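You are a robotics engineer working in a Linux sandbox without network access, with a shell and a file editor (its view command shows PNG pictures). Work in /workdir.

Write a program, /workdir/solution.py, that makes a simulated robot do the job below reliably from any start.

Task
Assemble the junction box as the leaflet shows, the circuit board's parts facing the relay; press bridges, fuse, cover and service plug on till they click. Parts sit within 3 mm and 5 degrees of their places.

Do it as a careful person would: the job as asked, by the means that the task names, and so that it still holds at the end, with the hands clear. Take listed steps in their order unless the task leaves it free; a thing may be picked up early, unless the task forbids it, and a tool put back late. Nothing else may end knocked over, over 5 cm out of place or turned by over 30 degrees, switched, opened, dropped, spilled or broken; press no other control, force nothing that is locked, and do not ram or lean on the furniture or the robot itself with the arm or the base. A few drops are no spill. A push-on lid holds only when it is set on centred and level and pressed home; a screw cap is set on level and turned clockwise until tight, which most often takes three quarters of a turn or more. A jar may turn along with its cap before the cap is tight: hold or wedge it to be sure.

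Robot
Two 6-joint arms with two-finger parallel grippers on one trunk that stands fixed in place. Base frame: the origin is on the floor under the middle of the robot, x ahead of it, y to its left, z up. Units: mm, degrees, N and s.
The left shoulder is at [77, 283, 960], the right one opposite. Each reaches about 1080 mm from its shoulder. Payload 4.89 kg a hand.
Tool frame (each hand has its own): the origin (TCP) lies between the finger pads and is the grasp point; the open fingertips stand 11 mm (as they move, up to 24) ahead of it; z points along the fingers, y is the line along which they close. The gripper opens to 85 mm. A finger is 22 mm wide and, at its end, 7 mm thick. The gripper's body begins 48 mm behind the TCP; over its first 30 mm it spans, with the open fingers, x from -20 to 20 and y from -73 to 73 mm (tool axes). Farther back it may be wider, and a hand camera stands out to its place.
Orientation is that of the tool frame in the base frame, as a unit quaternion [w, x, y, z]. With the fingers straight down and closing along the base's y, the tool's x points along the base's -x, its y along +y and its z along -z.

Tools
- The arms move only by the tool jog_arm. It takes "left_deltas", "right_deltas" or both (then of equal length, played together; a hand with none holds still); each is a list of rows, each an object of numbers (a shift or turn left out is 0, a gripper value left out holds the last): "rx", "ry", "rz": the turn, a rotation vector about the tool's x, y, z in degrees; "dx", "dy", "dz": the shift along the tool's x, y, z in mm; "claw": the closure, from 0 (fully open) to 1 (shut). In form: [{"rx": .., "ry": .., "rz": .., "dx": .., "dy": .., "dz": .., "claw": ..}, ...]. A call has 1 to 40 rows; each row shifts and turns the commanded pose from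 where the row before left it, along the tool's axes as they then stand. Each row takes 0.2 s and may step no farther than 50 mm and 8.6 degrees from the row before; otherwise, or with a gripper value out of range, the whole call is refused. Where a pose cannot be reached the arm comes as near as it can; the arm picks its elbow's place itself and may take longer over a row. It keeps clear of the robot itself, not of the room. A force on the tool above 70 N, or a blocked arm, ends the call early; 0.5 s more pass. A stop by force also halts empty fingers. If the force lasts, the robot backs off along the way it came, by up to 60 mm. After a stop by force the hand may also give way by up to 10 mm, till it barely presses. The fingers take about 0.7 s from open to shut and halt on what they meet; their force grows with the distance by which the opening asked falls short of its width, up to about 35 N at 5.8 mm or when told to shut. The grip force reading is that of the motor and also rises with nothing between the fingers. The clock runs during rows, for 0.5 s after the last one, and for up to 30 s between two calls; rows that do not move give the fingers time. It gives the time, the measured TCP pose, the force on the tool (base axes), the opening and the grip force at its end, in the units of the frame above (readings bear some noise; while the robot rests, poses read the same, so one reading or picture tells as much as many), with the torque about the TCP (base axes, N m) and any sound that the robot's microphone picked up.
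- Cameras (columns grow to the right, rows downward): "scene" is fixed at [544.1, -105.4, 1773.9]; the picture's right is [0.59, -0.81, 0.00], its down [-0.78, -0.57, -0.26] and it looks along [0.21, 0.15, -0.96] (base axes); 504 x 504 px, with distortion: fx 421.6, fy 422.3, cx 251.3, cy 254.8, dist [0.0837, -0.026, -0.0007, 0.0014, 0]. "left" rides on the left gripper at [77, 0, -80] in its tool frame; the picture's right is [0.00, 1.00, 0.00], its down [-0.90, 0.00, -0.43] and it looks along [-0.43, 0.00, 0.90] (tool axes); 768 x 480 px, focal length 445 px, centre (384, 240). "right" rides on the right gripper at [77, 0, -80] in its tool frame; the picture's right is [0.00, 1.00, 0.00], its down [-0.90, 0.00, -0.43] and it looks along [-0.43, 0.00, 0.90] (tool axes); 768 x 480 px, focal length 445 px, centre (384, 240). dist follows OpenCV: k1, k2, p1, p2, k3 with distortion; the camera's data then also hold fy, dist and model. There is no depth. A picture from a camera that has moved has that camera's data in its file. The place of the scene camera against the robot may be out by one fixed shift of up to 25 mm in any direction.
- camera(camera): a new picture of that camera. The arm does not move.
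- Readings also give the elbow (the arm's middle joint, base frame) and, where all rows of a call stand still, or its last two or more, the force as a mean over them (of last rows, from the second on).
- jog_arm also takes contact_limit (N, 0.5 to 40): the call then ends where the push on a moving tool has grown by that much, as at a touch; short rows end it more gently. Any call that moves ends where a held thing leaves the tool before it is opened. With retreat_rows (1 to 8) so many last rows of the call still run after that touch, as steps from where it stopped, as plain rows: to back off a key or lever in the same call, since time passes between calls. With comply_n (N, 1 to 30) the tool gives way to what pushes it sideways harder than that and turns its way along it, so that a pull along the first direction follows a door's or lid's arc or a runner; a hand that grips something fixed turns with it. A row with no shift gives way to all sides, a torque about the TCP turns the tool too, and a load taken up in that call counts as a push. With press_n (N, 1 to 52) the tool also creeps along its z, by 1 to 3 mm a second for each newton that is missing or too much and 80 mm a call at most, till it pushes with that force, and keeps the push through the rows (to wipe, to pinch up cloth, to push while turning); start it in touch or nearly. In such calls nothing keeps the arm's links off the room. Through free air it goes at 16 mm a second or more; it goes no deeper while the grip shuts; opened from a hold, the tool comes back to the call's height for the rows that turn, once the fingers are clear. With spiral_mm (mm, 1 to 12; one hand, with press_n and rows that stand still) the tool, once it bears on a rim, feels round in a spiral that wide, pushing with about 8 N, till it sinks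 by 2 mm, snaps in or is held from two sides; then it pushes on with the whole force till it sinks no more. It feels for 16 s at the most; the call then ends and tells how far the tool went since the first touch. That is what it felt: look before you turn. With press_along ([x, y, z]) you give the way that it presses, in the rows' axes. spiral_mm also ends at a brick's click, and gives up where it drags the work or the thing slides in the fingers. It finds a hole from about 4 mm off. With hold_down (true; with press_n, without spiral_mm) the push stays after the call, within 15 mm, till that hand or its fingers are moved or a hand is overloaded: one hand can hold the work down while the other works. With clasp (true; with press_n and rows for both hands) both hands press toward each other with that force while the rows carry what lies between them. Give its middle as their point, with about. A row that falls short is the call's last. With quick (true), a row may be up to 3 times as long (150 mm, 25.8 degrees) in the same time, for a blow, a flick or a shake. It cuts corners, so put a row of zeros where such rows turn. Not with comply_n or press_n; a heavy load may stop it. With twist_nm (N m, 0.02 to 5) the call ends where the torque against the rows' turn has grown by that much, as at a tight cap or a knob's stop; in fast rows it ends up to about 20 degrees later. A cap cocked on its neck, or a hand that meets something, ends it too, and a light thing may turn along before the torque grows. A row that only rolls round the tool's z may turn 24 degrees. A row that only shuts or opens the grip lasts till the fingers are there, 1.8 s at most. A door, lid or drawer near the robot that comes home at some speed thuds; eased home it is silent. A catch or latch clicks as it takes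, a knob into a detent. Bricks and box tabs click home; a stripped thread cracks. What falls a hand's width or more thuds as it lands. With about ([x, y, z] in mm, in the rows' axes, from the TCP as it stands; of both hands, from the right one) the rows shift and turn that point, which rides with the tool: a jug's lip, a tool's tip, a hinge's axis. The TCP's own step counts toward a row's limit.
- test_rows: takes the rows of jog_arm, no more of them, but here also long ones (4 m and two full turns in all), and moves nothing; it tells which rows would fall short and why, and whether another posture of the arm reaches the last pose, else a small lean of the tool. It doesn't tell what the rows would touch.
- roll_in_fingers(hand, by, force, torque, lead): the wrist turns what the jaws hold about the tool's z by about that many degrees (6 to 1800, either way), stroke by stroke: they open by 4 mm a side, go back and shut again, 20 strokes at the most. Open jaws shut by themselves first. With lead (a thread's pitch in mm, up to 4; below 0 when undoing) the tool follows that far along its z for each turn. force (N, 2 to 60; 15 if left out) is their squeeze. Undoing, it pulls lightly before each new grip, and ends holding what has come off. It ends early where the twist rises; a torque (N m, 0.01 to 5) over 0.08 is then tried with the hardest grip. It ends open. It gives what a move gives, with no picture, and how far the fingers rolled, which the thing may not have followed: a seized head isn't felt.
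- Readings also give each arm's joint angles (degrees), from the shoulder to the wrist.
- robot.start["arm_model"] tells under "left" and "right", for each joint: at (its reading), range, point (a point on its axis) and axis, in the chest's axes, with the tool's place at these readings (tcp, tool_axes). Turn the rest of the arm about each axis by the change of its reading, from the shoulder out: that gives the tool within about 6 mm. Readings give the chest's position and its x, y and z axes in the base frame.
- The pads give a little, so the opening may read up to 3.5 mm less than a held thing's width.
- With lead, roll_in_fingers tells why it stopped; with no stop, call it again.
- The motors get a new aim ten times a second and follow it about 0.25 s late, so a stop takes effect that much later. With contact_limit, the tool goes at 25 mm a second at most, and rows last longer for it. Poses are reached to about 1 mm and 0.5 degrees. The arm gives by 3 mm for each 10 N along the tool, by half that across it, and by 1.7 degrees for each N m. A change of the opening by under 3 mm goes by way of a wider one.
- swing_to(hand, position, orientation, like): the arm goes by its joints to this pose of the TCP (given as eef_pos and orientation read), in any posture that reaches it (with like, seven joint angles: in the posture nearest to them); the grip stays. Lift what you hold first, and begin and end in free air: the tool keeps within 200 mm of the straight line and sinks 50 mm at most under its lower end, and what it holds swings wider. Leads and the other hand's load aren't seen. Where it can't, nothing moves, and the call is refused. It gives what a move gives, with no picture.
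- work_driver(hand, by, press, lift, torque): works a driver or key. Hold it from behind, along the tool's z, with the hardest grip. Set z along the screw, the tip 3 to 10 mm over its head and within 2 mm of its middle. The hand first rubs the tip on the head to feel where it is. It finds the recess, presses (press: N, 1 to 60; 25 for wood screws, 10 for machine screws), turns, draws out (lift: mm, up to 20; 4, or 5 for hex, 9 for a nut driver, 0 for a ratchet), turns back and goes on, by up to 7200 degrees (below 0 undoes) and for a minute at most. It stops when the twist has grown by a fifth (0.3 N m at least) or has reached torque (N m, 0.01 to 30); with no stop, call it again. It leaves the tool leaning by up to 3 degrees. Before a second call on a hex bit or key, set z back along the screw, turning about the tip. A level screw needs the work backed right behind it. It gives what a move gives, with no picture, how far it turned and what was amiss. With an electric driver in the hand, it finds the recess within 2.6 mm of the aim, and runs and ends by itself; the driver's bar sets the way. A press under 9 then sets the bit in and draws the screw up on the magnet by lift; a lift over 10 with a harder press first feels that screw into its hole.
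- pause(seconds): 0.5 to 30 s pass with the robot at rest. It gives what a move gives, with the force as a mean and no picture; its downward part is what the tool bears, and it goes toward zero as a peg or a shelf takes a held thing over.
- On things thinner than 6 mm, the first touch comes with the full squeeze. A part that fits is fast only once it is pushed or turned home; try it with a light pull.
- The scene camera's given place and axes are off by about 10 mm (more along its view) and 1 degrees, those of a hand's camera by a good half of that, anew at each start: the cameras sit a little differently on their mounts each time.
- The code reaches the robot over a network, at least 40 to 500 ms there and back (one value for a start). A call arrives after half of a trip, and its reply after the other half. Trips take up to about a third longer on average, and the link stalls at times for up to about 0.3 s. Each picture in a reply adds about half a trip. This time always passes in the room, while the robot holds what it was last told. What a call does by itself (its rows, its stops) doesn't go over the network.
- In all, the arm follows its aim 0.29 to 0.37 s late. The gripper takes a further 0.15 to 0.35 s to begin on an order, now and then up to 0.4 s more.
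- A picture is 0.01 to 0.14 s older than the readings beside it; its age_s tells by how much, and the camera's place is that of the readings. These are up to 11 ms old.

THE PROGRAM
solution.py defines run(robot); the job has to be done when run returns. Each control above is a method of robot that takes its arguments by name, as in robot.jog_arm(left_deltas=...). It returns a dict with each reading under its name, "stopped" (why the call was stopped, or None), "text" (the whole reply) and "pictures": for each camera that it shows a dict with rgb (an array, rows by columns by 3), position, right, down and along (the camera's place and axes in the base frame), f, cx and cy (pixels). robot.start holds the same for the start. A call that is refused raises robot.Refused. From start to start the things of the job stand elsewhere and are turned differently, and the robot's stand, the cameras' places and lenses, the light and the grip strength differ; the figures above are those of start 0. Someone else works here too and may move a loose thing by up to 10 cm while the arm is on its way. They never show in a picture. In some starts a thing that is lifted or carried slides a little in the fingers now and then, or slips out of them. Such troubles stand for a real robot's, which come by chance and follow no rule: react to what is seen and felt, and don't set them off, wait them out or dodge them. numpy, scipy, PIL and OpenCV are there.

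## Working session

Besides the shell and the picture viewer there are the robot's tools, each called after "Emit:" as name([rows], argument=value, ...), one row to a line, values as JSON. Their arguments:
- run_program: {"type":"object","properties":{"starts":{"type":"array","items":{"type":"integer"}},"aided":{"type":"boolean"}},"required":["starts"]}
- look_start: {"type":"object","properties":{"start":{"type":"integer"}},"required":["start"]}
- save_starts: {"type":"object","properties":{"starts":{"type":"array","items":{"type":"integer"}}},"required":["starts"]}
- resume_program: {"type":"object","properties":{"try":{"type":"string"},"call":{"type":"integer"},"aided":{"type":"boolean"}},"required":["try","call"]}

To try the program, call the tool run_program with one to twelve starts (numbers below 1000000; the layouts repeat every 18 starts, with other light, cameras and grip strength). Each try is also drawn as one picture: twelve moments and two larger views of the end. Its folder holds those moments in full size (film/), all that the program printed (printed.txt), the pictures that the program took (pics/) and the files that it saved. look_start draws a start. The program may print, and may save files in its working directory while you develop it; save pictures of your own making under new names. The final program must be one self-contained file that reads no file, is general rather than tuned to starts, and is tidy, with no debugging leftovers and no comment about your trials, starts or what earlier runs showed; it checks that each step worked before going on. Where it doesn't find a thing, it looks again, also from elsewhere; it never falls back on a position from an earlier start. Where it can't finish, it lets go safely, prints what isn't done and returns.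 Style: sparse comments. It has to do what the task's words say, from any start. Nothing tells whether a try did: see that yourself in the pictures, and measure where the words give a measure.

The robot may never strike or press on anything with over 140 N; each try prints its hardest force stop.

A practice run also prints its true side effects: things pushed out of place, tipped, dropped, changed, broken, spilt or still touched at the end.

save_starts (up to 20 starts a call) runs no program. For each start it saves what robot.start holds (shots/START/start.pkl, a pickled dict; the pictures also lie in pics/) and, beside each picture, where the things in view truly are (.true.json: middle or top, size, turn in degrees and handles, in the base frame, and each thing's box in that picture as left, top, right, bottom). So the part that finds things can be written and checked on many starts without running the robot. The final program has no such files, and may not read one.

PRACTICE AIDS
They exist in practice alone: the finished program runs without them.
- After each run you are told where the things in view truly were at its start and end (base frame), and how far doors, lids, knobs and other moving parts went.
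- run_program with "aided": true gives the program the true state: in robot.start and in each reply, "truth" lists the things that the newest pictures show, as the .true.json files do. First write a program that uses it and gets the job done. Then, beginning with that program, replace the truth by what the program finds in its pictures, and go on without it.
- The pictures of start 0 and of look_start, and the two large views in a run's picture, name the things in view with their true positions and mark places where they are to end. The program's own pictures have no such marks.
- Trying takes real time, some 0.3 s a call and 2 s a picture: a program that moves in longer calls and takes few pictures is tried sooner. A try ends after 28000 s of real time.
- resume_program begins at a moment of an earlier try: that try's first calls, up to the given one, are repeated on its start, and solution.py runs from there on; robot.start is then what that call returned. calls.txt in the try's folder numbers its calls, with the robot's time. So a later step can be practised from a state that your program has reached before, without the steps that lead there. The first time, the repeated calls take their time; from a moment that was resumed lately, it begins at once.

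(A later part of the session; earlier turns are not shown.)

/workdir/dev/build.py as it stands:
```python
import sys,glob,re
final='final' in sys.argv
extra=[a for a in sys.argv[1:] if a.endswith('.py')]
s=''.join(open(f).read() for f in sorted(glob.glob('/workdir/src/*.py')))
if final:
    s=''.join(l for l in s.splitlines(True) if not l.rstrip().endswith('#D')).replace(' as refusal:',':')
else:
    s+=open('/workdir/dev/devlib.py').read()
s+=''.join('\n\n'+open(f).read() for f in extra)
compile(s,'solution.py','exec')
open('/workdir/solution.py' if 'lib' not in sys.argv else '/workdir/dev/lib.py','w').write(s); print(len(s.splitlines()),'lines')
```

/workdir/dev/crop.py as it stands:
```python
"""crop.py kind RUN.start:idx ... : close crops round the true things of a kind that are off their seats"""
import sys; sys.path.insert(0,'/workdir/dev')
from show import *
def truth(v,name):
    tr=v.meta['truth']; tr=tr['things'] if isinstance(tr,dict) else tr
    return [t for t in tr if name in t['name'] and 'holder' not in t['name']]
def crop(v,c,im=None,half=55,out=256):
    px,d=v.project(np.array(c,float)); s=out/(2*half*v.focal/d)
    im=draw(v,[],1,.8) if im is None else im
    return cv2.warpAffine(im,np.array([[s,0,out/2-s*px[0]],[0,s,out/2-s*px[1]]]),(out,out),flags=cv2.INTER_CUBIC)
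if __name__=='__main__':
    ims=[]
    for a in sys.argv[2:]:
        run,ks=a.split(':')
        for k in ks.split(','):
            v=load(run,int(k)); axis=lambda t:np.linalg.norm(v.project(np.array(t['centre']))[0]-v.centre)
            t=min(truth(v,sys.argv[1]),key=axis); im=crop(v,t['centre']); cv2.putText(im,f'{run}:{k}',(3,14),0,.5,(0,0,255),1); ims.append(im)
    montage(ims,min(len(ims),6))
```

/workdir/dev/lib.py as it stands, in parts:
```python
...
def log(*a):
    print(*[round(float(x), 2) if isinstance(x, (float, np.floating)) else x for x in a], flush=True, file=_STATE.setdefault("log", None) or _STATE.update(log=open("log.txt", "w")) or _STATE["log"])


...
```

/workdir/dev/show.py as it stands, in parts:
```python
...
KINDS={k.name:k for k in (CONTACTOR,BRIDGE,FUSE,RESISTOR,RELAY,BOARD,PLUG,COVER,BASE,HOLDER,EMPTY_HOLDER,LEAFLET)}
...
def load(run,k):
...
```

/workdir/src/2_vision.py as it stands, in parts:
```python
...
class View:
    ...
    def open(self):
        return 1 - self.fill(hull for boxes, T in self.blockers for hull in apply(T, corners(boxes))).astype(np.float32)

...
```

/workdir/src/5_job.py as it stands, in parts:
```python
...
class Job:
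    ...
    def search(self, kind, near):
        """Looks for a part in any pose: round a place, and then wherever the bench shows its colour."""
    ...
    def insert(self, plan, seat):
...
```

```bash
cd /workdir && sed -n 1,340p src/2_vision.py
```

```text
# ---------------------------------------------------------------- pictures

class View:
    """A picture with its camera; mount corrects the camera's given pose."""

    def __init__(self, picture, mount=None):
        self.raw = picture["rgb"]
        u, _, v = np.linalg.svd(np.stack([picture["right"], picture["down"], picture["along"]], 1))
        self.given = np.eye(4)
        self.given[:3, :3], self.given[:3, 3] = u @ v, picture["position"]
        self.T = self.given if mount is None else self.given @ mount
        self.focal = picture["f"]
        self.centre = np.array([picture["cx"], picture["cy"]], float) - 0.5
        self.size = np.array(self.raw.shape[1::-1])
        self.blockers = []

    @cached_property
    def rgb(self):
        return self.raw.astype(np.float32)

    @property
    def eye(self):
        return self.T[:3, 3]

    def project(self, points, T=None):
        seen = apply(inv(self.T if T is None else T), points)
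        depth = np.maximum(seen[..., 2], 1.0)
        return np.clip(seen[..., :2] / depth[..., None], -5, 5) * self.focal + self.centre, depth

    def sample(self, image, pixels):
        return cv2.remap(image, pixels.astype(np.float32), None, cv2.INTER_LINEAR, borderMode=cv2.BORDER_CONSTANT)

    def drop(self, points, z):
        """Where points appear on the level z."""
        return self.eye[:2] + (points[..., :2] - self.eye[:2]) * ((self.eye[2] - z) / np.maximum(self.eye[2] - points[..., 2:], 5))

    def sees(self, points, border=4, others=()):
        pixels, _ = self.project(points)
        seen = ((pixels > border) & (pixels < self.size - 1 - border)).all(1)
        for boxes, T in [*self.blockers, *others]:
            back = inv(T)
            seen &= ~crossed(boxes, apply(back, points), apply(back, self.eye)).any(1)
        return seen

    @cached_property
    def open(self):
        return 1 - self.fill(hull for boxes, T in self.blockers for hull in apply(T, corners(boxes))).astype(np.float32)

    @cached_property
    def tones(self):
        """Redness, blueness and lightness, against those of the bench."""
        logs = np.log(cv2.GaussianBlur(self.rgb, (0, 0), 0.7) + 4)
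        tones = np.dstack([logs[..., 0] - logs[..., 1], logs[..., 2] - logs[..., 1], logs.mean(2)])
        small = cv2.resize(tones, None, fx=0.25, fy=0.25, interpolation=cv2.INTER_AREA)
        cool = small[..., 1] - small[..., 0]
        lit = (self.open[2::4, 2::4] > 0) & (small[..., 2] > 3.9)
        levels = np.arange(-0.2, 0.7, 0.01)
        shares = np.array([np.mean(np.exp(-0.5 * ((cool[lit] - level) / 0.025) ** 2)) for level in levels])
        peaks = [k for k in range(1, len(levels) - 1) if shares[k - 1] <= shares[k] > max(shares[k + 1], 0.06)]
        bench = lit & (abs(cool - levels[peaks[-1] if peaks else shares.argmax()]) < 0.07)
        usual = np.median(small[bench], 0)
        weight = (bench & (abs(small[..., 2] - usual[2]) < 0.4)).astype(np.float32)[..., None]
        local = (cv2.GaussianBlur(small * weight, (0, 0), 14) + 0.02 * usual) / (cv2.GaussianBlur(weight, (0, 0), 14)[..., None] + 0.02)
        return tones - cv2.resize(local, tuple(self.size))

    def mask(self, colour):
        red, blue, light = np.moveaxis(self.tones, 2, 0)
        cool = blue - red
        plain = (cool < -0.09) & (cool > -0.5)
        return {"bench": lambda: (abs(cool) < 0.09) & (abs(light) < 0.45),
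                "grey": lambda: (plain & (light < -0.05)) | (light < -0.7) | (red > 0.4),
                "black": lambda: plain | ((light < -0.8) & (abs(cool + 0.1) < 0.3)) | ((light < -1.4) & (abs(cool) < 0.6)),
                "white": lambda: (cool < -0.14) & (cool > -0.5) & (light > -0.35),
                "orange": lambda: (red > 0.42 - 0.25 * np.clip(light * 3, 0, 1)) & (blue < -0.3) & (red > -0.42 * blue),
                "gold": lambda: (red > 0.1) & (red < 0.5) & (blue < -0.45) & (red < -0.6 * blue),
                "yellow": lambda: (red > 0.05) & (red < 0.36) & (blue < -0.4) & (light > -0.3),
                "blue": lambda: (cool > 0.08) & (blue > 0.085),
                "green": lambda: (red < -0.15) & (blue < -0.08),
                "navy": lambda: ((cool > 0.12) & (blue > 0.085)) | ((red < -0.15) & (blue < -0.08)) | (light < -0.9),
                }[colour]().astype(np.float32)

    def fill(self, hulls):
        mask = np.zeros(self.rgb.shape[:2], np.uint8)
        for hull in hulls:
            cv2.fillConvexPoly(mask, cv2.convexHull(np.round(self.project(hull)[0]).astype(np.int32)), 1)
        return mask

    def covered(self, thing):
        """The pixels that a thing covers."""
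        return self.fill(apply(thing.T, corners(thing.kind.boxes[:thing.kind.outline]))) * self.open > 0


class Chart:
    """A view laid out on a level, with rows along y and columns along x."""

    def __init__(self, view, z, low, high, cell):
        self.view, self.z, self.low, self.cell = view, z, np.array(low, float), cell
        x, y = np.meshgrid(np.arange(low[0], high[0], cell), np.arange(low[1], high[1], cell))
        self.pixels = view.project(np.dstack([x, y, np.full_like(x, z)]))[0]
        self.open = view.sample(view.open, self.pixels)

    def lay(self, image):
        return self.view.sample(image, self.pixels)

    def paint(self, canvas, hulls, value, origin=None, grow=0.0):
        for hull in hulls:
            cells = (self.view.drop(hull, self.z) - (self.low if origin is None else origin)) / self.cell
            polygon = cv2.convexHull(np.round(np.clip(cells, -3000, 3000) * 16).astype(np.int32))
            cv2.fillConvexPoly(canvas, polygon, value, shift=4)
            if grow:
                cv2.polylines(canvas, [polygon], True, value, max(1, int(2 * grow / self.cell)), shift=4)
        return canvas

    def match(self, mask, hulls_at, at, yaws, reach, rim):
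        """The best (score, xy, yaw) of a silhouette near a place: filled inside, empty around."""
        best = (-1.0, at, 0.0)
        span = max(norm(self.view.drop(np.vstack(hulls_at(at, yaw)), self.z) - at, axis=1).max() for yaw in yaws[::3])
        half, slack = int((min(span, 700) + rim) / self.cell) + 2, int(reach / self.cell) + 1
        col, row = np.round((at - self.low) / self.cell).astype(int)
        at = self.low + self.cell * np.array([col, row])
        side = (2 * (half + slack) + 1,) * 2
        move = np.float32([[1, 0, half + slack - col], [0, 1, half + slack - row]])
        inside, known = (cv2.warpAffine(a, move, side, flags=cv2.INTER_NEAREST) for a in (mask * self.open, self.open))
        inside += 0.4 * (1 - known)
        disc = cv2.getStructuringElement(cv2.MORPH_ELLIPSE, (2 * max(1, round(rim / self.cell)) + 1,) * 2)
        for yaw in yaws:
            shape = self.paint(np.zeros((2 * half + 1,) * 2, np.float32), hulls_at(at, yaw), 1.0, at - half * self.cell)
            ring = cv2.dilate(shape, disc) - shape
            scores = cv2.matchTemplate(inside, shape / shape.sum() - ring / max(ring.sum(), 1), cv2.TM_CCORR)
            _, score, _, cell = cv2.minMaxLoc(scores)
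            if score > best[0]:
                best = (score, at + (np.array(cell) - slack) * self.cell, yaw)
        return best

    def blobs(self, mask, least, most):
        count, _, stats, middles = cv2.connectedComponentsWithStats((mask * self.open > 0.5).astype(np.uint8))
        areas = stats[:, cv2.CC_STAT_AREA] * self.cell ** 2
        return [(self.low + middles[k] * self.cell, stats[k, 2:4].max() * self.cell)
                for k in range(1, count) if least < areas[k] < most]


def spot(view, kind, floor, low, high, hidden=(), rest=np.eye(4)):
    """Things of a kind that stand on the level floor between two corners, best first."""
    shape = apply(rest, corners(kind.boxes[:kind.outline]))
    extent = np.ptp(shape.reshape(-1, 3), axis=0)
    middle = (shape.min((0, 1)) + shape.max((0, 1))) / 2
    large = extent.max() > 150
    cell = 3.0 if large else float(np.clip((view.eye[2] - floor) / view.focal * 1.2, 0.8, 1.6))
    chart = Chart(view, floor + (15 if large else middle[2]), low, high, cell)
    mask = chart.lay(view.mask(kind.colour))
    chart.paint(mask, hidden, 0.0, grow=4)

    def placed(xy, yaw):
        return pose(*xy, floor, yaw) @ pose(-middle[0], -middle[1]) @ rest

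    def hulls_at(xy, yaw):
        return apply(pose(*xy, floor, yaw), shape - [middle[0], middle[1], 0])

    area = extent[0] * max(extent[1], 6)
    whole = rest[2, 2] < 0.9
    found = []
    opened = cv2.morphologyEx(mask, cv2.MORPH_OPEN, np.ones((5, 5) if large else (2, 2), np.uint8))
    for at, span in chart.blobs(opened, 0.25 * area, 9 * area + 4000):
        rim = 12 if large else 5
        reach = max(12.0, (span - extent[:2].min()) / 2)
        for _ in range(1 if large or span < extent.max() * 1.7 else 2):
            _, xy, yaw = chart.match(mask, hulls_at, at, np.arange(0, 360 if whole else 180, 10), reach, rim)
            score, xy, yaw = chart.match(mask, hulls_at, xy, yaw + np.arange(-8, 9, 2), 3 * cell, rim)
            if score > 0.3:
                found.append(Thing(kind, placed(xy, yaw), score))
                chart.paint(mask, hulls_at(xy, yaw), 0.0)
    return sorted(found, key=lambda thing: -thing.score)


def spot_leaflet(view, floor, low, high):
    """The white sheet that leans back from the bench, with bench along its foot and lower sides."""
    chart = Chart(view, floor, low - 300, high + 300, 4.0)
    white, bench = (chart.lay(cv2.GaussianBlur(view.mask(colour), (0, 0), 1.5)) for colour in ("white", "bench"))
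    foot, side, slope = np.linspace(-195, 195, 12), np.linspace(15, 130, 5), np.array([0, 0.45, 0.89])
    sheet = np.array([[x, 0, 0] + up * slope for x in foot for up in (8, 60)] + [[s * 202, 0, 0] + up * slope for s in SIDES for up in side])
    around = np.array([[x, -12, 0] for x in foot] + [[s * 226, 0, 0] + up * slope for s in SIDES for up in side])
    best = (0.0, None)
    for step, yaws in ((12, np.arange(-130, -49, 4)), (3, np.arange(-4, 5))):
        if best[1] is not None:
            low, high, yaws = best[1][:2, 3] - 15, best[1][:2, 3] + 15, yaws + yaw_of(best[1])
        x, y = (a.ravel() for a in np.meshgrid(np.arange(low[0], high[0], step), np.arange(low[1], high[1], step)))
        for yaw in yaws:
            def seen(image, points):
                points = np.c_[x, y, 0 * x][:, None] + apply(pose(z=floor, yaw=yaw), points)
                return view.sample(image, (view.drop(points, floor) - chart.low) / chart.cell).mean(1)
            scores = seen(white, sheet) * (seen(bench, around) + 1 - seen(white, around)) / 2
            if scores.max() > best[0]:
                best = (scores.max(), pose(x[scores.argmax()], y[scores.argmax()], floor, yaw))
    return [Thing(LEAFLET, best[1], best[0], 8.0)] if best[0] > 0.5 else []


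def bench_outline(views, floor, low, high):
    """The corners of the bench's top, as far as the pictures show it."""
    charts = [Chart(view, floor, low, high, 5.0) for view in views]
    shown = sum(chart.lay(chart.view.mask("bench")) * chart.open for chart in charts)
    top = (shown > 0.5 * sum(chart.open for chart in charts) + 0.1).astype(np.uint8)
    _, labels, stats, _ = cv2.connectedComponentsWithStats(cv2.morphologyEx(top, cv2.MORPH_OPEN, np.ones((5, 5), np.uint8)))
    return low + 5.0 * cv2.convexHull(cv2.findNonZero(np.uint8(labels == 1 + stats[1:, cv2.CC_STAT_AREA].argmax())))[:, 0]


def spot_cover(view, floor, low, high, hidden=()):
    """A yellow label with the cover's dark rim round it."""
    chart = Chart(view, floor + 69, low, high, 1.5)
    mask = chart.paint(chart.lay(view.mask("yellow")), hidden, 0.0)
    grey = chart.lay(view.rgb.mean(2))
    dark = np.clip(cv2.morphologyEx(grey, cv2.MORPH_BLACKHAT, np.ones((7, 7), np.uint8)) / (grey + 20) * 4, 0, 1)
    dark = cv2.GaussianBlur(cv2.dilate(np.where(chart.open > 0.9, dark, np.float32(0.3)), np.ones((3, 3), np.uint8)), (0, 0), 1)
    rim = np.array([[x, 76 * s] for x in np.linspace(-115, 115, 24) for s in SIDES]
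                   + [[121 * s, y] for y in np.linspace(-70, 70, 15) for s in SIDES]) - [82, -12]
    label = np.array(list(product((-23, -12, 0, 12, 23), (-13, 13))))
    found = []
    for at, span in chart.blobs(cv2.morphologyEx(mask, cv2.MORPH_CLOSE, np.ones((7, 7), np.uint8)), 500, 2400):
        starts = at + np.array(list(product(np.arange(-9, 10, 1.5), repeat=2)))
        best = (0.0, None)
        for yaw, scale in product(np.arange(0, 360, 1.5), (0.97, 1.0, 1.03)):
            turn = pose(yaw=yaw)[:2, :2].T * scale
            dim, lit = (view.sample(image, (starts[:, None] + points @ turn - chart.low) / chart.cell).mean(1)
                        for image, points in ((dark, rim), (mask, label)))
            scores = dim * (0.4 + 0.6 * lit)
            if scores.max() > best[0]:
                best = (scores.max(), pose(*starts[scores.argmax()], floor, yaw) @ pose(-82, 12))
        if best[0] > 0.33:
            found.append(Thing(COVER, best[1], best[0]))
    return sorted(found, key=lambda thing: -thing.score)[:1]


def spot_base(view, floor, low, high, hidden=()):
    """The grey plate, turned so that the tower and the copper lie where they belong."""
    tower = [[x, y, 50] for x in (-20, -15, 15, 20) for y in (28, 42)]
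    copper = [[0, 35, 65], [-100, -44, 35], [-40, -44, 35]]
    warm = cv2.dilate((view.tones[..., 0] > 0.35).astype(np.float32), np.ones((21, 21), np.uint8))

    def likeness(T):
        return sum(view.sample(image, view.project(apply(T, points))[0][None]).mean()
                   for image, points in ((-view.tones[..., 2], tower), (2 * warm, copper)))

    return [Thing(BASE, max((base.T, base.T @ pose(yaw=180)), key=likeness), base.score)
            for base in spot(view, BASE, floor, low, high, hidden)[:1] if base.score > 0.5]


def spot_parts(view, kinds, floor, low, high, hidden=(), others=()):
    """Small things on the bench; where two kinds claim a place, the likelier one has it."""
    found = []
    for kind in kinds:
        for thing in spot(view, kind, floor, low, high, hidden):
            if view.sees(apply(thing.T, kind.points)).mean() > 0.85 and on_bench(view, thing):
                thing.T, share = fit([view], kind, thing.T, thing.T, [3, 3, 0, 0, 0, 4], others)
                thing.score = (thing.score + share) / 2
                if thing.score > 0.45 and shaded_like(view, thing):
                    found.append(thing)
    kept, taken = [], np.zeros(view.open.shape, bool)
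    for thing in sorted(found, key=lambda thing: -thing.score):
        covered = view.covered(thing)
        if taken[covered].mean() < 0.25:
            kept.append(thing)
            taken |= covered
    return kept


def shaded_like(view, thing):
    """Tells apart the kinds that share a hue."""
    red, blue, light = view.tones[view.covered(thing)].T
    if thing.kind is CONTACTOR:
        return np.mean(light < -0.6) > 0.12
    if thing.kind is FUSE:
        return np.mean(light < -0.6) < 0.08 and np.mean(light > 0.1) > 0.25
    green = np.mean((red < -0.15) & (blue < -0.08))
    if thing.kind is RELAY:
        return green < 0.03 and np.mean(light > -0.55) > 0.25
    return thing.kind is not HOLDER or green > 0.02


def hulls(thing, grow=0.0):
    boxes = thing.kind.boxes + np.r_[-grow, -grow, 0, grow, grow, grow, np.zeros(4)]
    return list(apply(thing.T, corners(boxes)))


def on_bench(view, thing):
    """Whether bench shows round a thing."""
    angles = np.linspace(0, 2 * np.pi, 24, endpoint=False)
    ring = np.vstack([thing.middle + (thing.kind.radius + out) * np.c_[np.cos(angles), np.sin(angles), 0 * angles] for out in (8, 25)])
    ring = ring[view.sees(ring)]
    return len(ring) > 8 and view.sample(view.mask("bench"), view.project(ring)[0][None]).mean() > 0.25


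# ---------------------------------------------------------------- fitting outlines to edges

def outline_points(view, boxes, T, others):
    """Points on the visible outlines of a shape's boxes, with their outward normals in the picture."""
    found = []
    for k, b in enumerate(boxes):
        if np.isnan(b[7]):
            continue
        core = b[:3] + b[6] + CORNERS * (b[3:6] - b[:3] - 2 * b[6])
        pixels, _ = view.project(apply(T, core))
        hull = cv2.convexHull(pixels.astype(np.float32), returnPoints=False)[:, 0]
        for i, j in zip(hull, np.roll(hull, -1)):
            along = pixels[j] - pixels[i]
            length = norm(along)
            count = int(np.clip((length - 4) / 4, 1, 45))
            if length > 3:
                normal = np.array([along[1], -along[0]]) / length
                normal *= np.sign(normal @ (pixels[i] - pixels.mean(0)))
                share = (2 + (np.arange(count)[:, None] + 0.5) * (length - 4) / count) / length
                found.append(np.c_[core[i] + share * (core[j] - core[i]), np.tile([*normal, k], (count, 1))])
    found = np.vstack(found + [np.zeros((0, 6))])
    points, normals, owner = found[:, :3], found[:, 3:5], found[:, 5].astype(int)
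    eye = apply(inv(T), view.eye)
    hit = crossed(boxes, points, eye, 0.3 + 2 * boxes[owner, 6:7])
    hit[np.arange(len(owner)), owner] = False
    seen = ~hit.any(1) & view.sees(apply(T, points), 6, others)

    # An outline against another box of the same tint does not show.
    pixels, depth = view.project(apply(T, points))
    beside = pixels + normals * (2 + boxes[owner, 6] * view.focal / depth)[:, None]
    rays = apply(inv(T) @ view.T, np.c_[(beside - view.centre) / view.focal, np.ones(len(owner))] * 2000)
    same = (boxes[owner, None, 7:] == boxes[None, :, 7:]).all(2)
    seen &= ~(crossed(boxes, rays, eye) & same).any(1)
    return points[seen], normals[seen], boxes[owner[seen]]


def edge_strengths(view, pixels, normals, tints, reach):
    """Steps along each normal, and how strongly the colour changes there as the box's tint asks."""
    steps = np.arange(-reach - 3, reach + 3.01, 0.5)
    lines = pixels[:, None] + steps[:, None] * normals[:, None]
    side = normals[:, None, ::-1] * [-1.5, 1.5]
    profile = sum(view.sample(view.rgb, lines + k * side) for k in (-1, 0, 1)) / 3
    change = profile[:, 4:-6] - profile[:, 6:-4]
    strength = np.where(tints.any(1)[:, None], (change * tints[:, None]).sum(2), norm(change, axis=2))

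    # At the edge of a coloured box the hue changes too, which it does not between its faces.
    hues = tints - tints.mean(1, keepdims=True)
    hue = (np.log(profile + 6) * hues[:, None]).sum(2)
```

```bash
cd /workdir && sed -n 341,670p src/2_vision.py; cat dev/t_find.py | head -50
```

```text
    turn = np.clip((hue[:, :-10] - hue[:, 10:]) / 0.2, 0.15, 1)
    return steps[5:-5], np.maximum(strength, 0) * np.where(norm(hues, axis=1, keepdims=True) > 0.1, turn, 1)


def nearest_edges(steps, strength):
    before, here, after = strength[:, :-2], strength[:, 1:-1], strength[:, 2:]
    merit = here * ((here >= before) & (here > after)) * np.exp(-0.5 * (steps[1:-1] / steps[-2]) ** 2)
    best = np.arange(len(strength)), merit.argmax(1)
    bend = np.minimum(before[best] - 2 * here[best] + after[best], -1e-6)
    return steps[1:-1][best[1]] + np.clip(0.25 * (before[best] - after[best]) / bend, -0.3, 0.3), merit[best]


def fit(views, kind, T, frame, freedom, others=(), search=2.0):
    """Moves a pose about frame's axes (freedom: likely shifts and turns) till its outlines lie on edges.

    It first searches that many times as far as is likely. Gives the pose and the share of the outline found."""
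    freedom = np.array(freedom, float)
    basis = np.eye(6)[freedom > 0] * freedom[freedom > 0, None]
    inner = inv(frame) @ T
    x = np.zeros(len(basis))

    def placed(x):
        return frame @ screw(x @ basis) @ inner

    def across(view, points, normals, owners, T):
        pixels, depth = view.project(apply(T, points))
        return pixels + normals * (owners[:, 6] * view.focal / depth)[:, None]

    def edges(span, reach):
        T, nudged = placed(x), [placed(x + 0.01 * step) for step in np.eye(len(x))]
        found = []
        for view in views:
            outline = outline_points(view, kind.boxes, T, others)
            if len(outline[1]):
                pixels = across(view, *outline, T)
                slopes = np.stack([((across(view, *outline, N) - pixels) * outline[1]).sum(1) / 0.01 for N in nudged], 1)
                found.append((view, pixels, outline[1], outline[2][:, 7:], slopes))
        if sum(len(sight[1]) for sight in found) < 12:
            return None
        slopes = np.vstack([sight[4] for sight in found])
        reach = min(reach + int(span * abs(slopes).sum(1).max()), 60)
        profiles = [edge_strengths(*sight[:4], reach) for sight in found]
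        return slopes, profiles[0][0], np.vstack([profile[1] for profile in profiles])

    for span in (search, search / 4) if search else ():
        if not (seen := edges(span, 2)):
            return T, 0.0
        slopes, steps, strength = seen
        tries = np.array(list(product(np.linspace(-span, span, int(6000 ** (1 / len(x))) // 2 * 2 + 1), repeat=len(x))))
        coarse = np.median(abs(slopes).sum(1)) * (tries[1, -1] - tries[0, -1])
        evidence = cv2.dilate(np.clip((strength - 2) / 8, 0, 1).astype(np.float32), np.ones((1, 2 * int(coarse / 2 + 1) + 1), np.uint8))
        evidence = cv2.GaussianBlur(evidence, (9, 1), 1.5)
        columns = np.clip(np.round(2 * (tries @ slopes.T - steps[0])).astype(int), 0, len(steps) - 1)
        scores = evidence[np.arange(len(slopes)), columns].mean(1) - 0.004 * ((x + tries) ** 2).sum(1)
        x = x + tries[scores.argmax()]

    share = 0.0
    for reach in (3, 2, 2):
        if not (seen := edges(0, reach)):
            return T, 0.0
        slopes, (offsets, merit) = seen[0], nearest_edges(*seen[1:])
        sharp = np.clip((merit - 2) / 8, 0, 1)
        step = np.zeros(len(x))
        for scale in (reach, reach / 2, reach / 3, reach / 4, reach / 4):
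            weights = sharp / (1 + ((offsets - slopes @ step) / scale) ** 2)
            step = np.linalg.solve((slopes.T * weights) @ slopes + 2 * np.eye(len(x)), (slopes.T * weights) @ offsets - 2 * x)
        x = x + step
        share = float(np.mean((abs(offsets - slopes @ step) < 1.1) & (sharp > 0.3)))
    return placed(x), share


def level_evidence(view, kind, T, others=()):
    """The share of a shape's outline that lies on edges, counting most the edges that tell its height."""
    points, normals, owners = outline_points(view, kind.boxes, T, others)
    if len(points) < 8:
        return 0.0
    pixels, depth = view.project(apply(T, points))
    telling = abs(((view.project(apply(shifted(T, z=1), points))[0] - pixels) * normals).sum(1)) ** 2 + 0.002
    pixels += normals * (owners[:, 6] * view.focal / depth)[:, None]
    offsets, merit = nearest_edges(*edge_strengths(view, pixels, normals, owners[:, 7:], 3))
    return np.average(np.clip((merit - 2) / 10, 0, 1) * np.exp(-0.5 * (offsets / 1.5) ** 2), weights=telling)


def letters_due(view, T, others=()):
    """Which letters of a base at T should show."""
    frames = LETTERS[:, None] + [[x, y, 0.3] for x in (-7.5, 0, 7.5) for y in (-5, 5)]
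    seen = view.sees(apply(T, frames.reshape(-1, 3)), 3, [(BASE.boxes[2:], T), *others])
    return np.flatnonzero(seen.reshape(len(LETTERS), -1).all(1))


def read_letters(view, T, others=(), slack=5.0):
    """The pixel middles of the base's lettering near where the pose T puts it."""
    found = {}
    grey = view.rgb.mean(2)
    x, y = np.meshgrid(np.arange(-7 - slack, 7 + slack, 0.25), np.arange(-5 - slack, 5 + slack, 0.25))
    for k in letters_due(view, T, others):
        middle = LETTERS[k]
        pixels, _ = view.project(apply(T, middle + np.dstack([x, y, 0 * x])))
        patch = view.sample(grey, pixels)
        lift = cv2.morphologyEx(patch, cv2.MORPH_TOPHAT, np.ones((17, 17), np.uint8))
        lift[view.sample(view.tones[..., 0], pixels) > 0.4] = 0
        ground = np.median(patch)
        if lift.max() < max(25, 0.25 * ground):
            continue
        ink = ((lift > 0.5 * lift.max()) & (patch > ground + 0.35 * lift.max())).astype(np.uint8)
        count, labels, stats, _ = cv2.connectedComponentsWithStats(cv2.dilate(ink, np.ones((5, 11), np.uint8)))
        for label in range(1, count):
            width, height = (stats[label, 2] - 10) / 4, (stats[label, 3] - 4) / 4
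            if 8.5 < width < 13.5 and 5 < height < 8.8:
                weight = np.maximum(patch - np.median(patch[(labels == label) & (ink == 0)]) - 0.25 * lift.max(), 0) * (labels == label)
                spot = middle + [(weight * x).sum() / weight.sum(), (weight * y).sum() / weight.sum(), 0]
                found[k] = view.project(apply(T, spot))[0]
    return found


def base_by_letters(view, T, others, slack, spread, least):
    """The base's pose, if at least so many letters are read and agree; spread is its likely error in mm."""
    letters = read_letters(view, T, others, slack)

    def misses(x):
        pixels, depth = view.project(apply(T @ pose(x[0], x[1], 0, x[2]), LETTERS[list(letters)]))
        return (pixels - list(letters.values())) * depth[:, None] / view.focal

    while len(letters) >= least:
        x = least_squares(lambda x: np.r_[misses(x).ravel() / 0.3, x / [1, 1, 0.4] / spread], np.zeros(3)).x
        worst = norm(misses(x), axis=1)
        if worst.max() < 1.2:
            return T @ pose(x[0], x[1], 0, x[2])
        del letters[list(letters)[worst.argmax()]]
    return None


def connector_shown(view, T, others):
    """How much of the white connector of a board at T shows."""
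    points = apply(T, [*product((-23, -16, -9), (-6.9,), (23, 26, 29)), *product((-23, -16, -9), (-5.5, -3.5), (20.3, 31))])
    return np.mean(view.sample(view.mask("white"), view.project(points)[0][None])[0] * view.sees(points, others=[(BOARD.boxes[:1], T), *others]))


def board_way_round(views, T, others):
    """Of the four ways in which the board can fill its outline, the one that its connector shows, if any."""
    half = BOARD.size[2] / 2
    ways = [T @ pose(z=half, yaw=yaw, pitch=pitch) @ pose(z=-half) for yaw, pitch in product((0, 180), repeat=2)]
    shown = [max(connector_shown(view, way, others) for view in views) for way in ways]
    log("   way round", np.array(shown))  #D
    return ways[np.argmax(shown)] if max(shown) > sorted(shown)[-2] + 0.18 else None


# Marks on the long sides that tell top from bottom: their hue in red, green and blue, and bars (half width, foot, top).
MARKS = {RELAY: ((1, 0, -1), ((9, 27.5, 32.5), (6, 19.5, 25))), RESISTOR: ((-1, 0, .6), ((15.5, 15.5, 20.5),)),
         FUSE: ((1, -1, 0), ((9.2, 17, 22.5), (7, 9.5, 14.5))), BRIDGE: ((1, -1, 0), ((25, 12.3, 19),))}


def right_way_up(views, kind, T, others):
    """Of a pose and its upturned twin, the one that the marks agree with."""
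    (hue, bars), (length, width), height = MARKS[kind], kind.boxes[0, 3:5], kind.size[2]
    x, z = (a.ravel() for a in np.meshgrid(np.arange(3 - length, length - 3, 0.5), np.arange(2.5, height - 2.5, 0.5)))
    twins, scores = (T, T @ pose(z=height, roll=180)), np.zeros((2, 3))
    for (k, twin), view, side in product(enumerate(twins), views, SIDES):
        points = apply(twin, np.c_[x, 0 * x + side * width, z])
        facing = unit(view.eye - points[0]) @ twin[:3, 1] * side
        if facing > 0.2 and (seen := view.sees(points, others=others)).mean() > 0.8:
            shade = (np.log(view.sample(view.rgb, view.project(points)[0][None])[0] + 4) @ hue)[seen]
            for j, shift in enumerate((-0.75, 0, 0.75)):
                ink = np.any([(abs(x) < half) & (foot < z + shift) & (z + shift < top) for half, foot, top in bars], 0)
                scores[k, j] += facing ** 2 * np.corrcoef(shade, ink[seen])[0, 1]
    log("   way up", scores.max(1))  #D
    return twins[scores.max(1).argmax()]


# ---------------------------------------------------------------- parts that lie anyhow

def make_out_cover(views, others):
    """The cover in any attitude, from the corners of its label and then from its rim."""
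    label, centre, quads = np.array([[-25.0, -15, 0], [-25, 15, 0], [25, 15, 0], [25, -15, 0]]), pose(82, -12, 69), []
    for view in views:
        mask = cv2.morphologyEx(np.uint8(view.mask("yellow")), cv2.MORPH_OPEN, np.ones((2, 2), np.uint8))
        for hull in map(cv2.convexHull, cv2.findContours(mask, cv2.RETR_EXTERNAL, cv2.CHAIN_APPROX_SIMPLE)[0]):
            quad = cv2.approxPolyDP(hull, 0.04 * cv2.arcLength(hull, True), True)[:, 0] - 0.5
            if len(quad) == 4 and cv2.contourArea(hull) > 500:
                quads.append((view, quad))

    def misses(x, T):
        due = [view.project(apply(T @ screw(x), label))[0] for view, _ in quads]
        return np.ravel([quad - pixels[cdist(quad, pixels).argmin(1)] for (_, quad), pixels in zip(quads, due)])

    poses, found = [], []
    for (view, quad), first in product(quads, range(2)):
        _, turn, shift = cv2.solvePnP(label, (np.roll(quad, first, 0) - view.centre) / view.focal, np.eye(3), None, flags=cv2.SOLVEPNP_SQPNP)
        T = view.T @ screw(np.r_[shift.ravel(), np.degrees(turn.ravel())])
        result = least_squares(misses, np.zeros(6), args=[T], loss="cauchy", f_scale=3)
        poses.append((result.cost, T @ screw(result.x) @ pose(roll=180 * (T[2, 2] < 0))))
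    for (_, T), turn in product(sorted(poses, key=lambda option: option[0])[:2], (0, 180)):
        T = T @ pose(yaw=turn) @ inv(centre)
        for freedom in (1.5, 0.6, 0.3):
            T, share = fit(views, COVER, T, T @ centre, [freedom] * 6, others)
        found.append(Thing(COVER, T, share))
        log("      maybe", brief(T), share)  #D
    return max((thing for thing in found if thing.score > 0.4), key=lambda thing: thing.score, default=None)


def strays(view, kind, floor, known):
    """Two pictures, above 0 where the body and the light marks of a stray part may be, below where they are not."""
    scale = view.focal / (view.eye[2] - floor)
    mask, grey, light = view.mask(kind.colour), view.mask("black"), view.tones[..., 2]
    around, weight = (cv2.GaussianBlur(image * np.maximum(grey, 0.05), (0, 0), 14 * scale) for image in (light, 1))
    contrast = np.clip((light - around / weight) / 0.5, -1, 1)
    body = 1.6 * mask - 0.6
    if kind in (CONTACTOR, FUSE):
        # The room beyond the bench is as grey as these, and so are the base and glare on the cover, where only contrast tells.
        beyond = cv2.morphologyEx(cv2.medianBlur(grey, 5), cv2.MORPH_OPEN, np.ones((int(90 * scale),) * 2, np.uint8))
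        base, cover = (view.fill(hull for thing in known if thing.kind is large for hull in hulls(thing, 2)) for large in (BASE, COVER))
        body = np.where(mask * (base + cover * (light > -0.2)) > 0, -contrast - 0.1 if kind is CONTACTOR else np.clip(2.5 * contrast - 0.6, -0.6, 1),
                        body - mask * cv2.dilate(beyond, np.ones((int(40 * scale),) * 2, np.uint8)))
    signs = np.dstack([body, np.where(grey > 0, contrast, -0.6)]).astype(np.float32)
    for thing in known:
        for hull in hulls(thing, 1.5)[2 * (thing.kind is BASE):] if thing.kind is not COVER else ():
            covered = view.fill([hull]) > 0
            if covered.any() and mask[covered].mean() > 0.4:
                signs[covered & (mask > 0)] = 0
    return signs * view.open[..., None]


def relief(floor, low, high, known):
    """How high the known things stand between two corners, by the millimetre; all are drawn a little slim."""
    layers = [(hull[:, 2].max(), hull[:, 2].max(), hull) for thing in known for hull in hulls(thing)]
    layers += [(floor + 20, floor + 8, apply(thing.T @ seat.T, corners(seat.kind.boxes)[0])) for thing in known for seat in SEATS
               if thing.kind is BASE and not seat.clicks]
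    heights = np.full(np.int32(high - low)[::-1], floor, np.float32)
    for _, height, hull in sorted(layers, key=lambda layer: layer[0]):
        cv2.fillConvexPoly(heights, cv2.convexHull(np.int32(hull[:, :2] - low)), height)
    return cv2.erode(heights, np.ones((5, 5), np.uint8))


class Hunt:
    """The search for a part in any pose between two corners."""

    def __init__(self, views, kind, bench, low, high):
        floor, known = bench.floor, bench.things
        self.views, self.kind, self.known = views, kind, known
        self.signs = [strays(view, kind, floor, known) for view in views]
        self.corner, self.relief = low - 200, relief(floor, low - 200, high + 200, known)
        self.middle = kind.patches[0].mean(0)
        cell = max(3.5, np.max(high - low) / 200)
        grid = np.stack(np.meshgrid(*(np.arange(a, b, cell) for a, b in zip([*low, floor + 1], [*high, floor + 150]))), -1)
        rows = grid.reshape(len(grid), -1, 3)
        votes = sum(view.sample(cv2.GaussianBlur(signs[..., 0], (0, 0), cell / 3 * view.focal / (view.eye[2] - floor)), view.project(rows)[0])
                    for view, signs in zip(views, self.signs))
        votes = (np.maximum(votes - 0.8, 0) * (self.depths(rows) < 0) * (bench.inland(grid[:, :, 0]) > -10).repeat(grid.shape[2], 1)).reshape(grid.shape[:3])
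        mass = gaussian_filter(votes, np.sort(np.ptp(kind.patches[0], axis=0))[1] / 3 / cell, mode="constant").max(2)
        self.places, self.mass = grid[:, :, 0].reshape(-1, 3), mass.ravel()
        for base in (thing for thing in known if thing.kind is BASE and kind is CONTACTOR):
            self.mass += 0.5 * (distance(BASE.boxes[:1], apply(inv(base.T), self.places)) < 5)

    def rule_out(self, place, radius):
        self.mass[norm(self.places[:, :2] - place[:2], axis=1) < radius] = 0

    def likely_places(self):
        while self.mass.max() > 0.03:
            yield (place := self.places[self.mass.argmax(), :2])
            self.rule_out(place, 130)

    def find(self, guesses):
        """The part, if it shows well enough; where one place proves false, the next is tried."""
        for _ in range(3):
            if self.mass.max() > 0.03:
                thing = self.best(guesses)
                if thing.score > 0.42:
                    return thing
                self.rule_out(thing.middle, 60)
        return None

    def depths(self, points):
        return self.views[0].sample(self.relief, points[..., :2] - self.corner) - points[..., 2]

    def rate(self, poses, blur):
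        """How much of the stray colour each pose covers and how little else, in square millimetres; and its whole area."""
        middles, areas, marks = self.kind.patches
        points, areas = ride(poses, middles), areas @ poses[:, :3, :3].transpose(0, 2, 1)
        total = whole = 0
        for view, signs in zip(self.views, self.signs):
            facing = np.maximum(areas @ unit(view.eye - poses[:, :3, 3])[..., None], 0)[..., 0] * (1 + 2 * marks)
            seen = view.sample(cv2.GaussianBlur(signs, (0, 0), blur), view.project(points)[0])
            total, whole = total + (facing * np.where(marks, seen[..., 1], seen[..., 0])).sum(1), whole + facing.sum(1)
        return total, whole

    def placed(self, turns, middles):
        """Poses that are let down till they touch."""
        poses = np.tile(np.eye(4), (len(turns), 1, 1))
        poses[:, :3, :3], poses[:, :3, 3] = turns, middles - turns @ self.middle
        poses[:, 2, 3] += self.depths(ride(poses, self.kind.skin)).max(1)
        return poses

    def climb(self, poses, spreads, chance):
        for spread in spreads:
            steps = spread * chance.normal(size=(len(poses), 20, 6)) * (chance.random((len(poses), 20, 6)) < np.linspace(0, 1, 20)[:, None])
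            turns = Rotation.from_rotvec(2.5 * steps[..., 3:].reshape(-1, 3), degrees=True).as_matrix() @ np.repeat(poses[:, :3, :3], 20, 0)
            tries = self.placed(turns, (ride(poses, self.middle[None]) + steps[..., :3]).reshape(-1, 3))
            poses = tries[self.rate(tries, 1 + spread)[0].reshape(-1, 20).argmax(1) + 20 * np.arange(len(poses))]
        return poses[np.argsort(-self.rate(poses, 1)[0])]

    def rough_poses(self):
        """Climbs from random poses, and again from each quarter turn of the best, since boxes look alike from all sides."""
        chance, count, quarters = np.random.default_rng(0), 12000, Rotation.create_group("O").as_matrix()
        turns = Rotation.from_quat(chance.normal(size=(count, 4)) * np.tile([[0, 0, 1, 1], [.1, .1, 1, 1], [0, 0, 1, 1], [1, 1, 1, 1]], (count // 4, 1))).as_matrix()
        turns[2::4] = turns[2::4] @ chance.choice(quarters, count // 4)
        poses = self.placed(turns, chance.choice(self.places, count, p=self.mass / self.mass.sum()))
        poses = self.climb(poses[np.argsort(-self.rate(poses, 5)[0])[:70]], np.geomspace(5, 1, 9), chance)[:3]
        poses = self.placed((poses[:, None, :3, :3] @ quarters).reshape(-1, 3, 3), np.repeat(ride(poses, self.middle[None])[:, 0], 24, 0))
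        return self.climb(poses, np.geomspace(3, 0.5, 7), chance)

    def best(self, guesses):
        """The likeliest pose, by colour, by edges and by what can bear it."""
        kind, poses, found = self.kind, [], []
        for T in self.rough_poses():
            twins = [T, T @ pose(yaw=180)] if kind.symmetric else [T]
            if len(poses) < 8 and all(max(apart(twin, other)) > 15 for twin in twins for other in poses):
                poses.append(T)
        area = self.rate(poses[0][None], 1)[1][0]
        others = [(thing.kind.boxes, thing.T) for thing in self.known if thing.kind is not COVER]
        for k, T in enumerate([*guesses, *poses]):
            for freedom in (2.0, 1.0):
                T, share = fit(self.views, kind, T, T @ pose(*self.middle), [freedom] * 3 + [freedom * 100 / (kind.radius + 10)] * 3, others)
            gap = abs(self.depths(ride(T[None], kind.skin)).max()) * (k >= len(guesses))
            cover = self.rate(T[None], 1)[0][0] / area
            found.append(Thing(kind, T, (share + cover) / 2 - 0.02 * np.clip(gap - 1, 0, 5) + 0.06 * T[2, 2]))
            log("      maybe", found[-1].middle.round(1), brief(T)[3:], "share", share, "cover", cover, "gap", gap, "score", found[-1].score)  #D
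        return max(found, key=lambda thing: thing.score)
"""t_find.py [v] kind:RUN.start:i-j ..."""
import sys,time,io; sys.path.insert(0,'/workdir/dev')
from crop import *
import lib; ims=[]
for a in sys.argv[1:]:
    if a=='v': continue
    lib._STATE['log']=sys.stdout if 'v' in sys.argv else io.StringIO()
    name,run,ks=a.split(':'); kind=next(k for n,k in KINDS.items() if name in n); i,j=map(int,ks.split('-'))
    V=[load(run,k) for k in range(i,j+1)]; known=V[-1].things; floor=V[0].meta['floor']
    v=V[0]; near=v.eye+v.T[:3,2]*(floor+25-v.eye[2])/v.T[2,2]
    t=time.time(); b=Bench(); b.floor,b.loose,b.outline=floor,known,bench_outline([load(run,k) for k in range(8)],floor,*REACH); h=Hunt(V,kind,b,*((near[:2]-170,near[:2]+170) if len(V)<8 else REACH))
    T=[t for v in V for t in truth(v,kind.name) if not any(k.kind is kind and norm(k.middle-t['centre'])<8 for k in known)][:1] or [dict(centre=near,tilt=-1,yaw=0)]; T=T[0]
    print(a,'mass %.2f'%h.mass.max(),end=' ')
    if len(V)==8: print([(p-T['centre'][:2]).round().tolist() for p in islice(h.likely_places(),4)],end='')
    elif th:=h.find([]):
        print('err',(th.middle-T['centre']).round(1),'tilt',round(np.degrees(np.arccos(th.T[2,2]))),'/',T['tilt'],'score %.2f'%th.score,'%.1fs'%(time.time()-t),end='')
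        for v in V[:3]: ims.append(crop(v,T['centre'],draw(v,[(th,(0,255,0))],1,.8),max(55,kind.radius*1.2)))
    print()
if ims: montage(ims,6)
```

```bash
cd /workdir && cat tmp/cases 2>/dev/null | head -40; python3 dev/build.py lib >/dev/null; OMP_NUM_THREADS=1 python3 dev/t_find.py v fuse:26.4:56-59 fuse:26.4:68-71 fuse:26.4:80-83 2>&1 | cut -c1-150
```

```text
cont:19.20:24-27 cont:19.26:23-26 cont:19.33:41-44 cont:18.8:23-25 cont:19.41:23-26 cont:19.33:23-26 cont:18.16:21-23 cont:16.6:28-30 bridge:18.4:78-80 circuit:15.6:73-75 cont:19.20:32-39 cont:19.41:31-38 cont:18.16:27-34 cont:19.33:49-56 cont:19.26:31-38
fuse:26.4:56-59 mass 2.31       maybe [773.3 -30.5 756.9] [-66.   -2.4 -14.6] share 0.43 cover 0.64 gap 2.04 score 0.57
      maybe [770.7 -29.7 758.2] [-118.1   -7.1   11.2] share 0.32 cover 0.53 gap 6.93 score 0.38
      maybe [769.3 -25.7 753.1] [16.9  4.2 -0.9] share 0.39 cover 0.5 gap 3.35 score 0.46
      maybe [774.5 -30.2 756. ] [ 95.6 -13.4 -44.6] share 0.55 cover 0.52 gap 6.19 score 0.47
      maybe [774.5 -30.3 755.7] [-83.7  12.7 -68. ] share 0.57 cover 0.37 gap 3.78 score 0.44
      maybe [770.2 -25.6 751.8] [30.4  0.7 -1.1] share 0.36 cover 0.51 gap 3.51 score 0.44
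      maybe [774.5 -30.2 755.9] [ 95.9 -12.8 -44.2] share 0.55 cover 0.52 gap 6.18 score 0.48
      maybe [770.5 -32.2 762.7] [-173.     2.3   54.6] share 0.44 cover 0.42 gap 4.56 score 0.39
err [-0.7 -0.5  1.9] tilt 15 / 90 score 0.57 7.1s
fuse:26.4:68-71 mass 2.37       maybe [774.8 -46.  756.4] [-83.6  -1.8 -13.8] share 0.56 cover 0.56 gap 1.23 score 0.61
      maybe [777.1 -46.9 750.1] [96.8 -1.1 19. ] share 0.61 cover 0.61 gap 7.84 score 0.57
      maybe [777.5 -47.2 752.9] [ 96.1   0.1 -51.3] share 0.54 cover 0.46 gap 4.89 score 0.46
      maybe [777.1 -46.5 752.5] [-83.2   0.4 -59.7] share 0.55 cover 0.41 gap 4.46 score 0.44
      maybe [775.1 -46.6 758.6] [-176.1    4.2  -55.9] share 0.43 cover 0.37 gap 0.08 score 0.43
      maybe [772.7 -39.4 748.7] [-173.5   -3.2   -2.3] share 0.39 cover 0.43 gap 7.62 score 0.37
      maybe [781.3 -43.5 757.5] [-25.6   1.3   7.8] share 0.24 cover 0.35 gap 0.87 score 0.36
      maybe [774.7 -46.7 762.6] [160.1 -29.3 -55.2] share 0.39 cover 0.34 gap 2.05 score 0.37
err [-2.2  1.   5.4] tilt 14 / 90 score 0.61 7.6s
fuse:26.4:80-83 mass 2.19       maybe [774.2 -46.4 748.4] [-83.6   1.  -13.2] share 0.56 cover 0.58 gap 8.88 score 0.53
      maybe [772.3 -47.3 753.8] [-84.4  -2.3 -48.9] share 0.51 cover 0.48 gap 4.84 score 0.46
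      maybe [773.4 -47.1 753. ] [-83.5   2.6 -70.6] share 0.55 cover 0.32 gap 2.94 score 0.42
      maybe [771.7 -46.5 757.5] [93.1 13.3 66. ] share 0.47 cover 0.41 gap 2.47 score 0.44
      maybe [770.7 -48.2 758.4] [  7.4  -0.  -57.3] share 0.37 cover 0.37 gap 1.32 score 0.4
      maybe [774.7 -43.9 755.2] [-132.5    1.7   -2.6] share 0.23 cover 0.4 gap 0.74 score 0.38
      maybe [773.6 -48.  752.5] [-84.2  -0.  -71.8] share 0.62 cover 0.32 gap 2.41 score 0.46
      maybe [778.4 -45.8 760.4] [-164.6   12.    57.6] share 0.36 cover 0.33 gap 0.32 score 0.38
err [ 1.2  0.6 -2.6] tilt 13 / 90 score 0.53 8.8s
```

View /workdir/tmp/a.png

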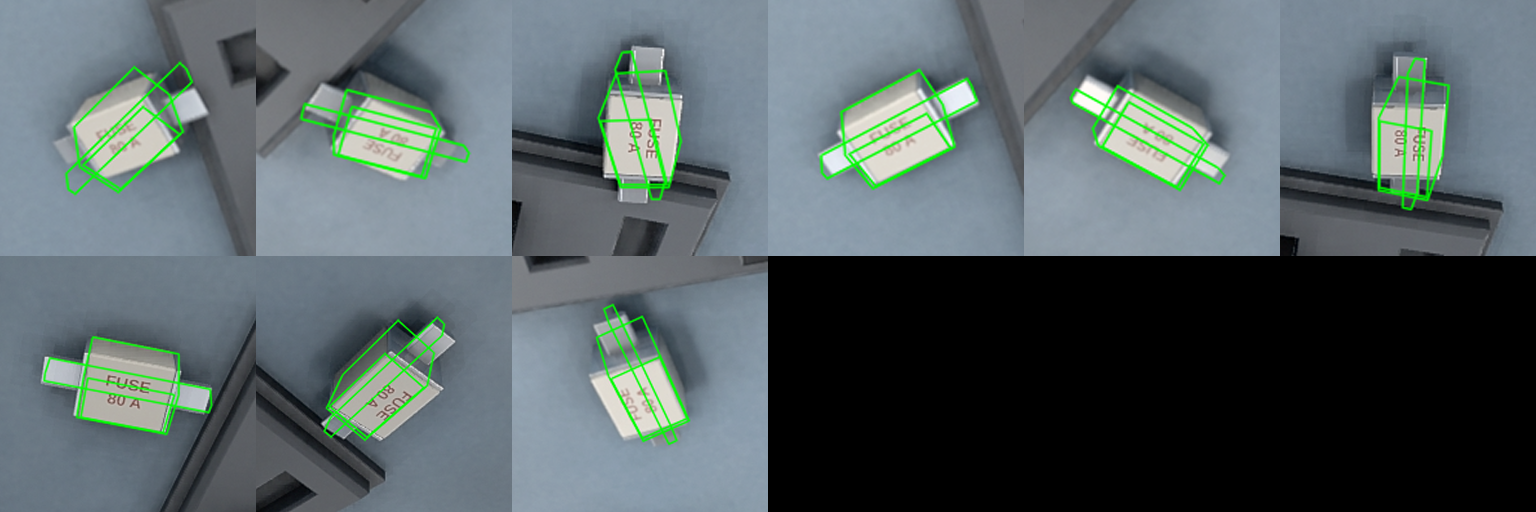

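```bash
cd /workdir && cat dev/crop.py | head -40; cat > dev/cases.py <<'E'
"""lists kind:RUN.start:i-j for each 'made out' in logs"""
import sys,re,glob,pickle; sys.path.insert(0,'/workdir/dev')
from crop import *
seen=set()
for d in sorted(glob.glob('/workdir/runs/0*_start*')):
    r,s=map(int,re.findall(r'(\d+)_start(\d+)',d)[0])
    if r<int(sys.argv[1]): continue
    try: L=open(d+'/log.txt').read().split('\n')
    except: continue
    looks=[]
    for l in L:
        if m:=re.search(r'look (\d+) at',l): looks.append(int(m[1]))
        if 'made out' in l and 'TRUE' in l and len(looks)>=4:
            try: v=load(f'{r}.{s}',looks[-1])
            except Exception as e: continue
            t=re.findall(r'\(\[([-\d., ]+)\], ([-\d.]+), (\d+)\)',l)
            if not t: continue
            c=np.array(eval(t[0][0]))
            names=[n for n in KINDS for x in truth(v,n) if norm(np.array(x['centre'])-c)<3]
            if names and 'cover' not in names[0]:
                print(f"{names[0].split()[-1] if names[0]!='circuit board' else 'circuit'}:{r}.{s}:{looks[-4]}-{looks[-1]}")
E
python3 dev/cases.py 20 | tr '\n' ' '
```

```text
"""crop.py kind RUN.start:idx ... : close crops round the true things of a kind that are off their seats"""
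import sys; sys.path.insert(0,'/workdir/dev')
from show import *
def truth(v,name):
    tr=v.meta['truth']; tr=tr['things'] if isinstance(tr,dict) else tr
    return [t for t in tr if name in t['name'] and 'holder' not in t['name']]
def crop(v,c,im=None,half=55,out=256):
    px,d=v.project(np.array(c,float)); s=out/(2*half*v.focal/d)
    im=draw(v,[],1,.8) if im is None else im
    return cv2.warpAffine(im,np.array([[s,0,out/2-s*px[0]],[0,s,out/2-s*px[1]]]),(out,out),flags=cv2.INTER_CUBIC)
if __name__=='__main__':
    ims=[]
    for a in sys.argv[2:]:
        run,ks=a.split(':')
        for k in ks.split(','):
            v=load(run,int(k)); axis=lambda t:np.linalg.norm(v.project(np.array(t['centre']))[0]-v.centre)
            t=min(truth(v,sys.argv[1]),key=axis); im=crop(v,t['centre']); cv2.putText(im,f'{run}:{k}',(3,14),0,.5,(0,0,255),1); ims.append(im)
    montage(ims,min(len(ims),6))
contactor:20.1:29-32 bridge:20.1:42-45 bridge:20.1:46-49 bridge:20.1:61-64 fuse:20.1:76-79 resistor:20.1:92-95 resistor:20.1:102-105 resistor:20.1:112-115 resistor:20.1:122-125 relay:20.1:142-145 relay:20.1:146-149 bridge:20.2:42-45 bridge:20.2:52-55 bridge:20.2:62-65 bridge:20.2:72-75 bridge:20.2:82-85 bridge:20.2:92-95 bridge:20.2:102-105 bridge:20.2:112-115 bridge:20.5:41-44 bridge:21.5:6-9 fuse:21.5:27-30 resistor:21.5:44-47 relay:21.5:65-68 relay:21.5:76-79 circuit:21.5:99-102 circuit:21.5:103-106 circuit:21.5:113-116 circuit:21.5:120-123 circuit:21.5:127-130 circuit:21.5:134-137 circuit:21.5:147-150 circuit:21.5:160-163 circuit:21.5:173-176 circuit:21.5:186-189 circuit:21.5:199-202 circuit:21.5:212-215 circuit:21.5:225-228 circuit:21.5:238-241 circuit:21.5:251-254 circuit:21.5:264-267 circuit:21.5:277-280 circuit:21.5:290-293 circuit:21.5:303-306 circuit:21.5:316-319 circuit:22.5:3-6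 circuit:22.5:13-16 circuit:22.5:20-23 circuit:22.5:27-30 circuit:22.5:34-37 circuit:22.5:41-44 circuit:22.5:48-51 circuit:22.5:55-58 circuit:22.5:62-65 circuit:22.5:66-69 circuit:22.5:73-76 circuit:22.5:80-83 circuit:22.5:85-88 circuit:23.5:3-6 circuit:23.5:10-13 circuit:23.5:17-20 circuit:24.5:10-13 circuit:24.5:117-120 plug:24.5:139-142 resistor:25.0:60-63 resistor:25.0:64-67 contactor:25.1:21-24 contactor:25.1:25-28 bridge:25.1:45-48 fuse:25.5:45-48 fuse:25.5:49-52 resistor:26.10:55-58 contactor:26.11:24-27 bridge:26.11:49-52 bridge:26.11:53-56 fuse:26.4:56-59 fuse:26.4:60-63 fuse:26.4:68-71 fuse:26.4:76-79 fuse:26.4:80-83 fuse:26.4:86-89 fuse:26.4:90-93 fuse:26.4:96-99 fuse:26.4:107-110 circuit:26.4:147-150 circuit:26.6:73-76 circuit:26.6:77-80 circuit:26.6:84-87 circuit:26.6:88-91 plug:26.8:81-84 contactor:26.9:30-33 
```

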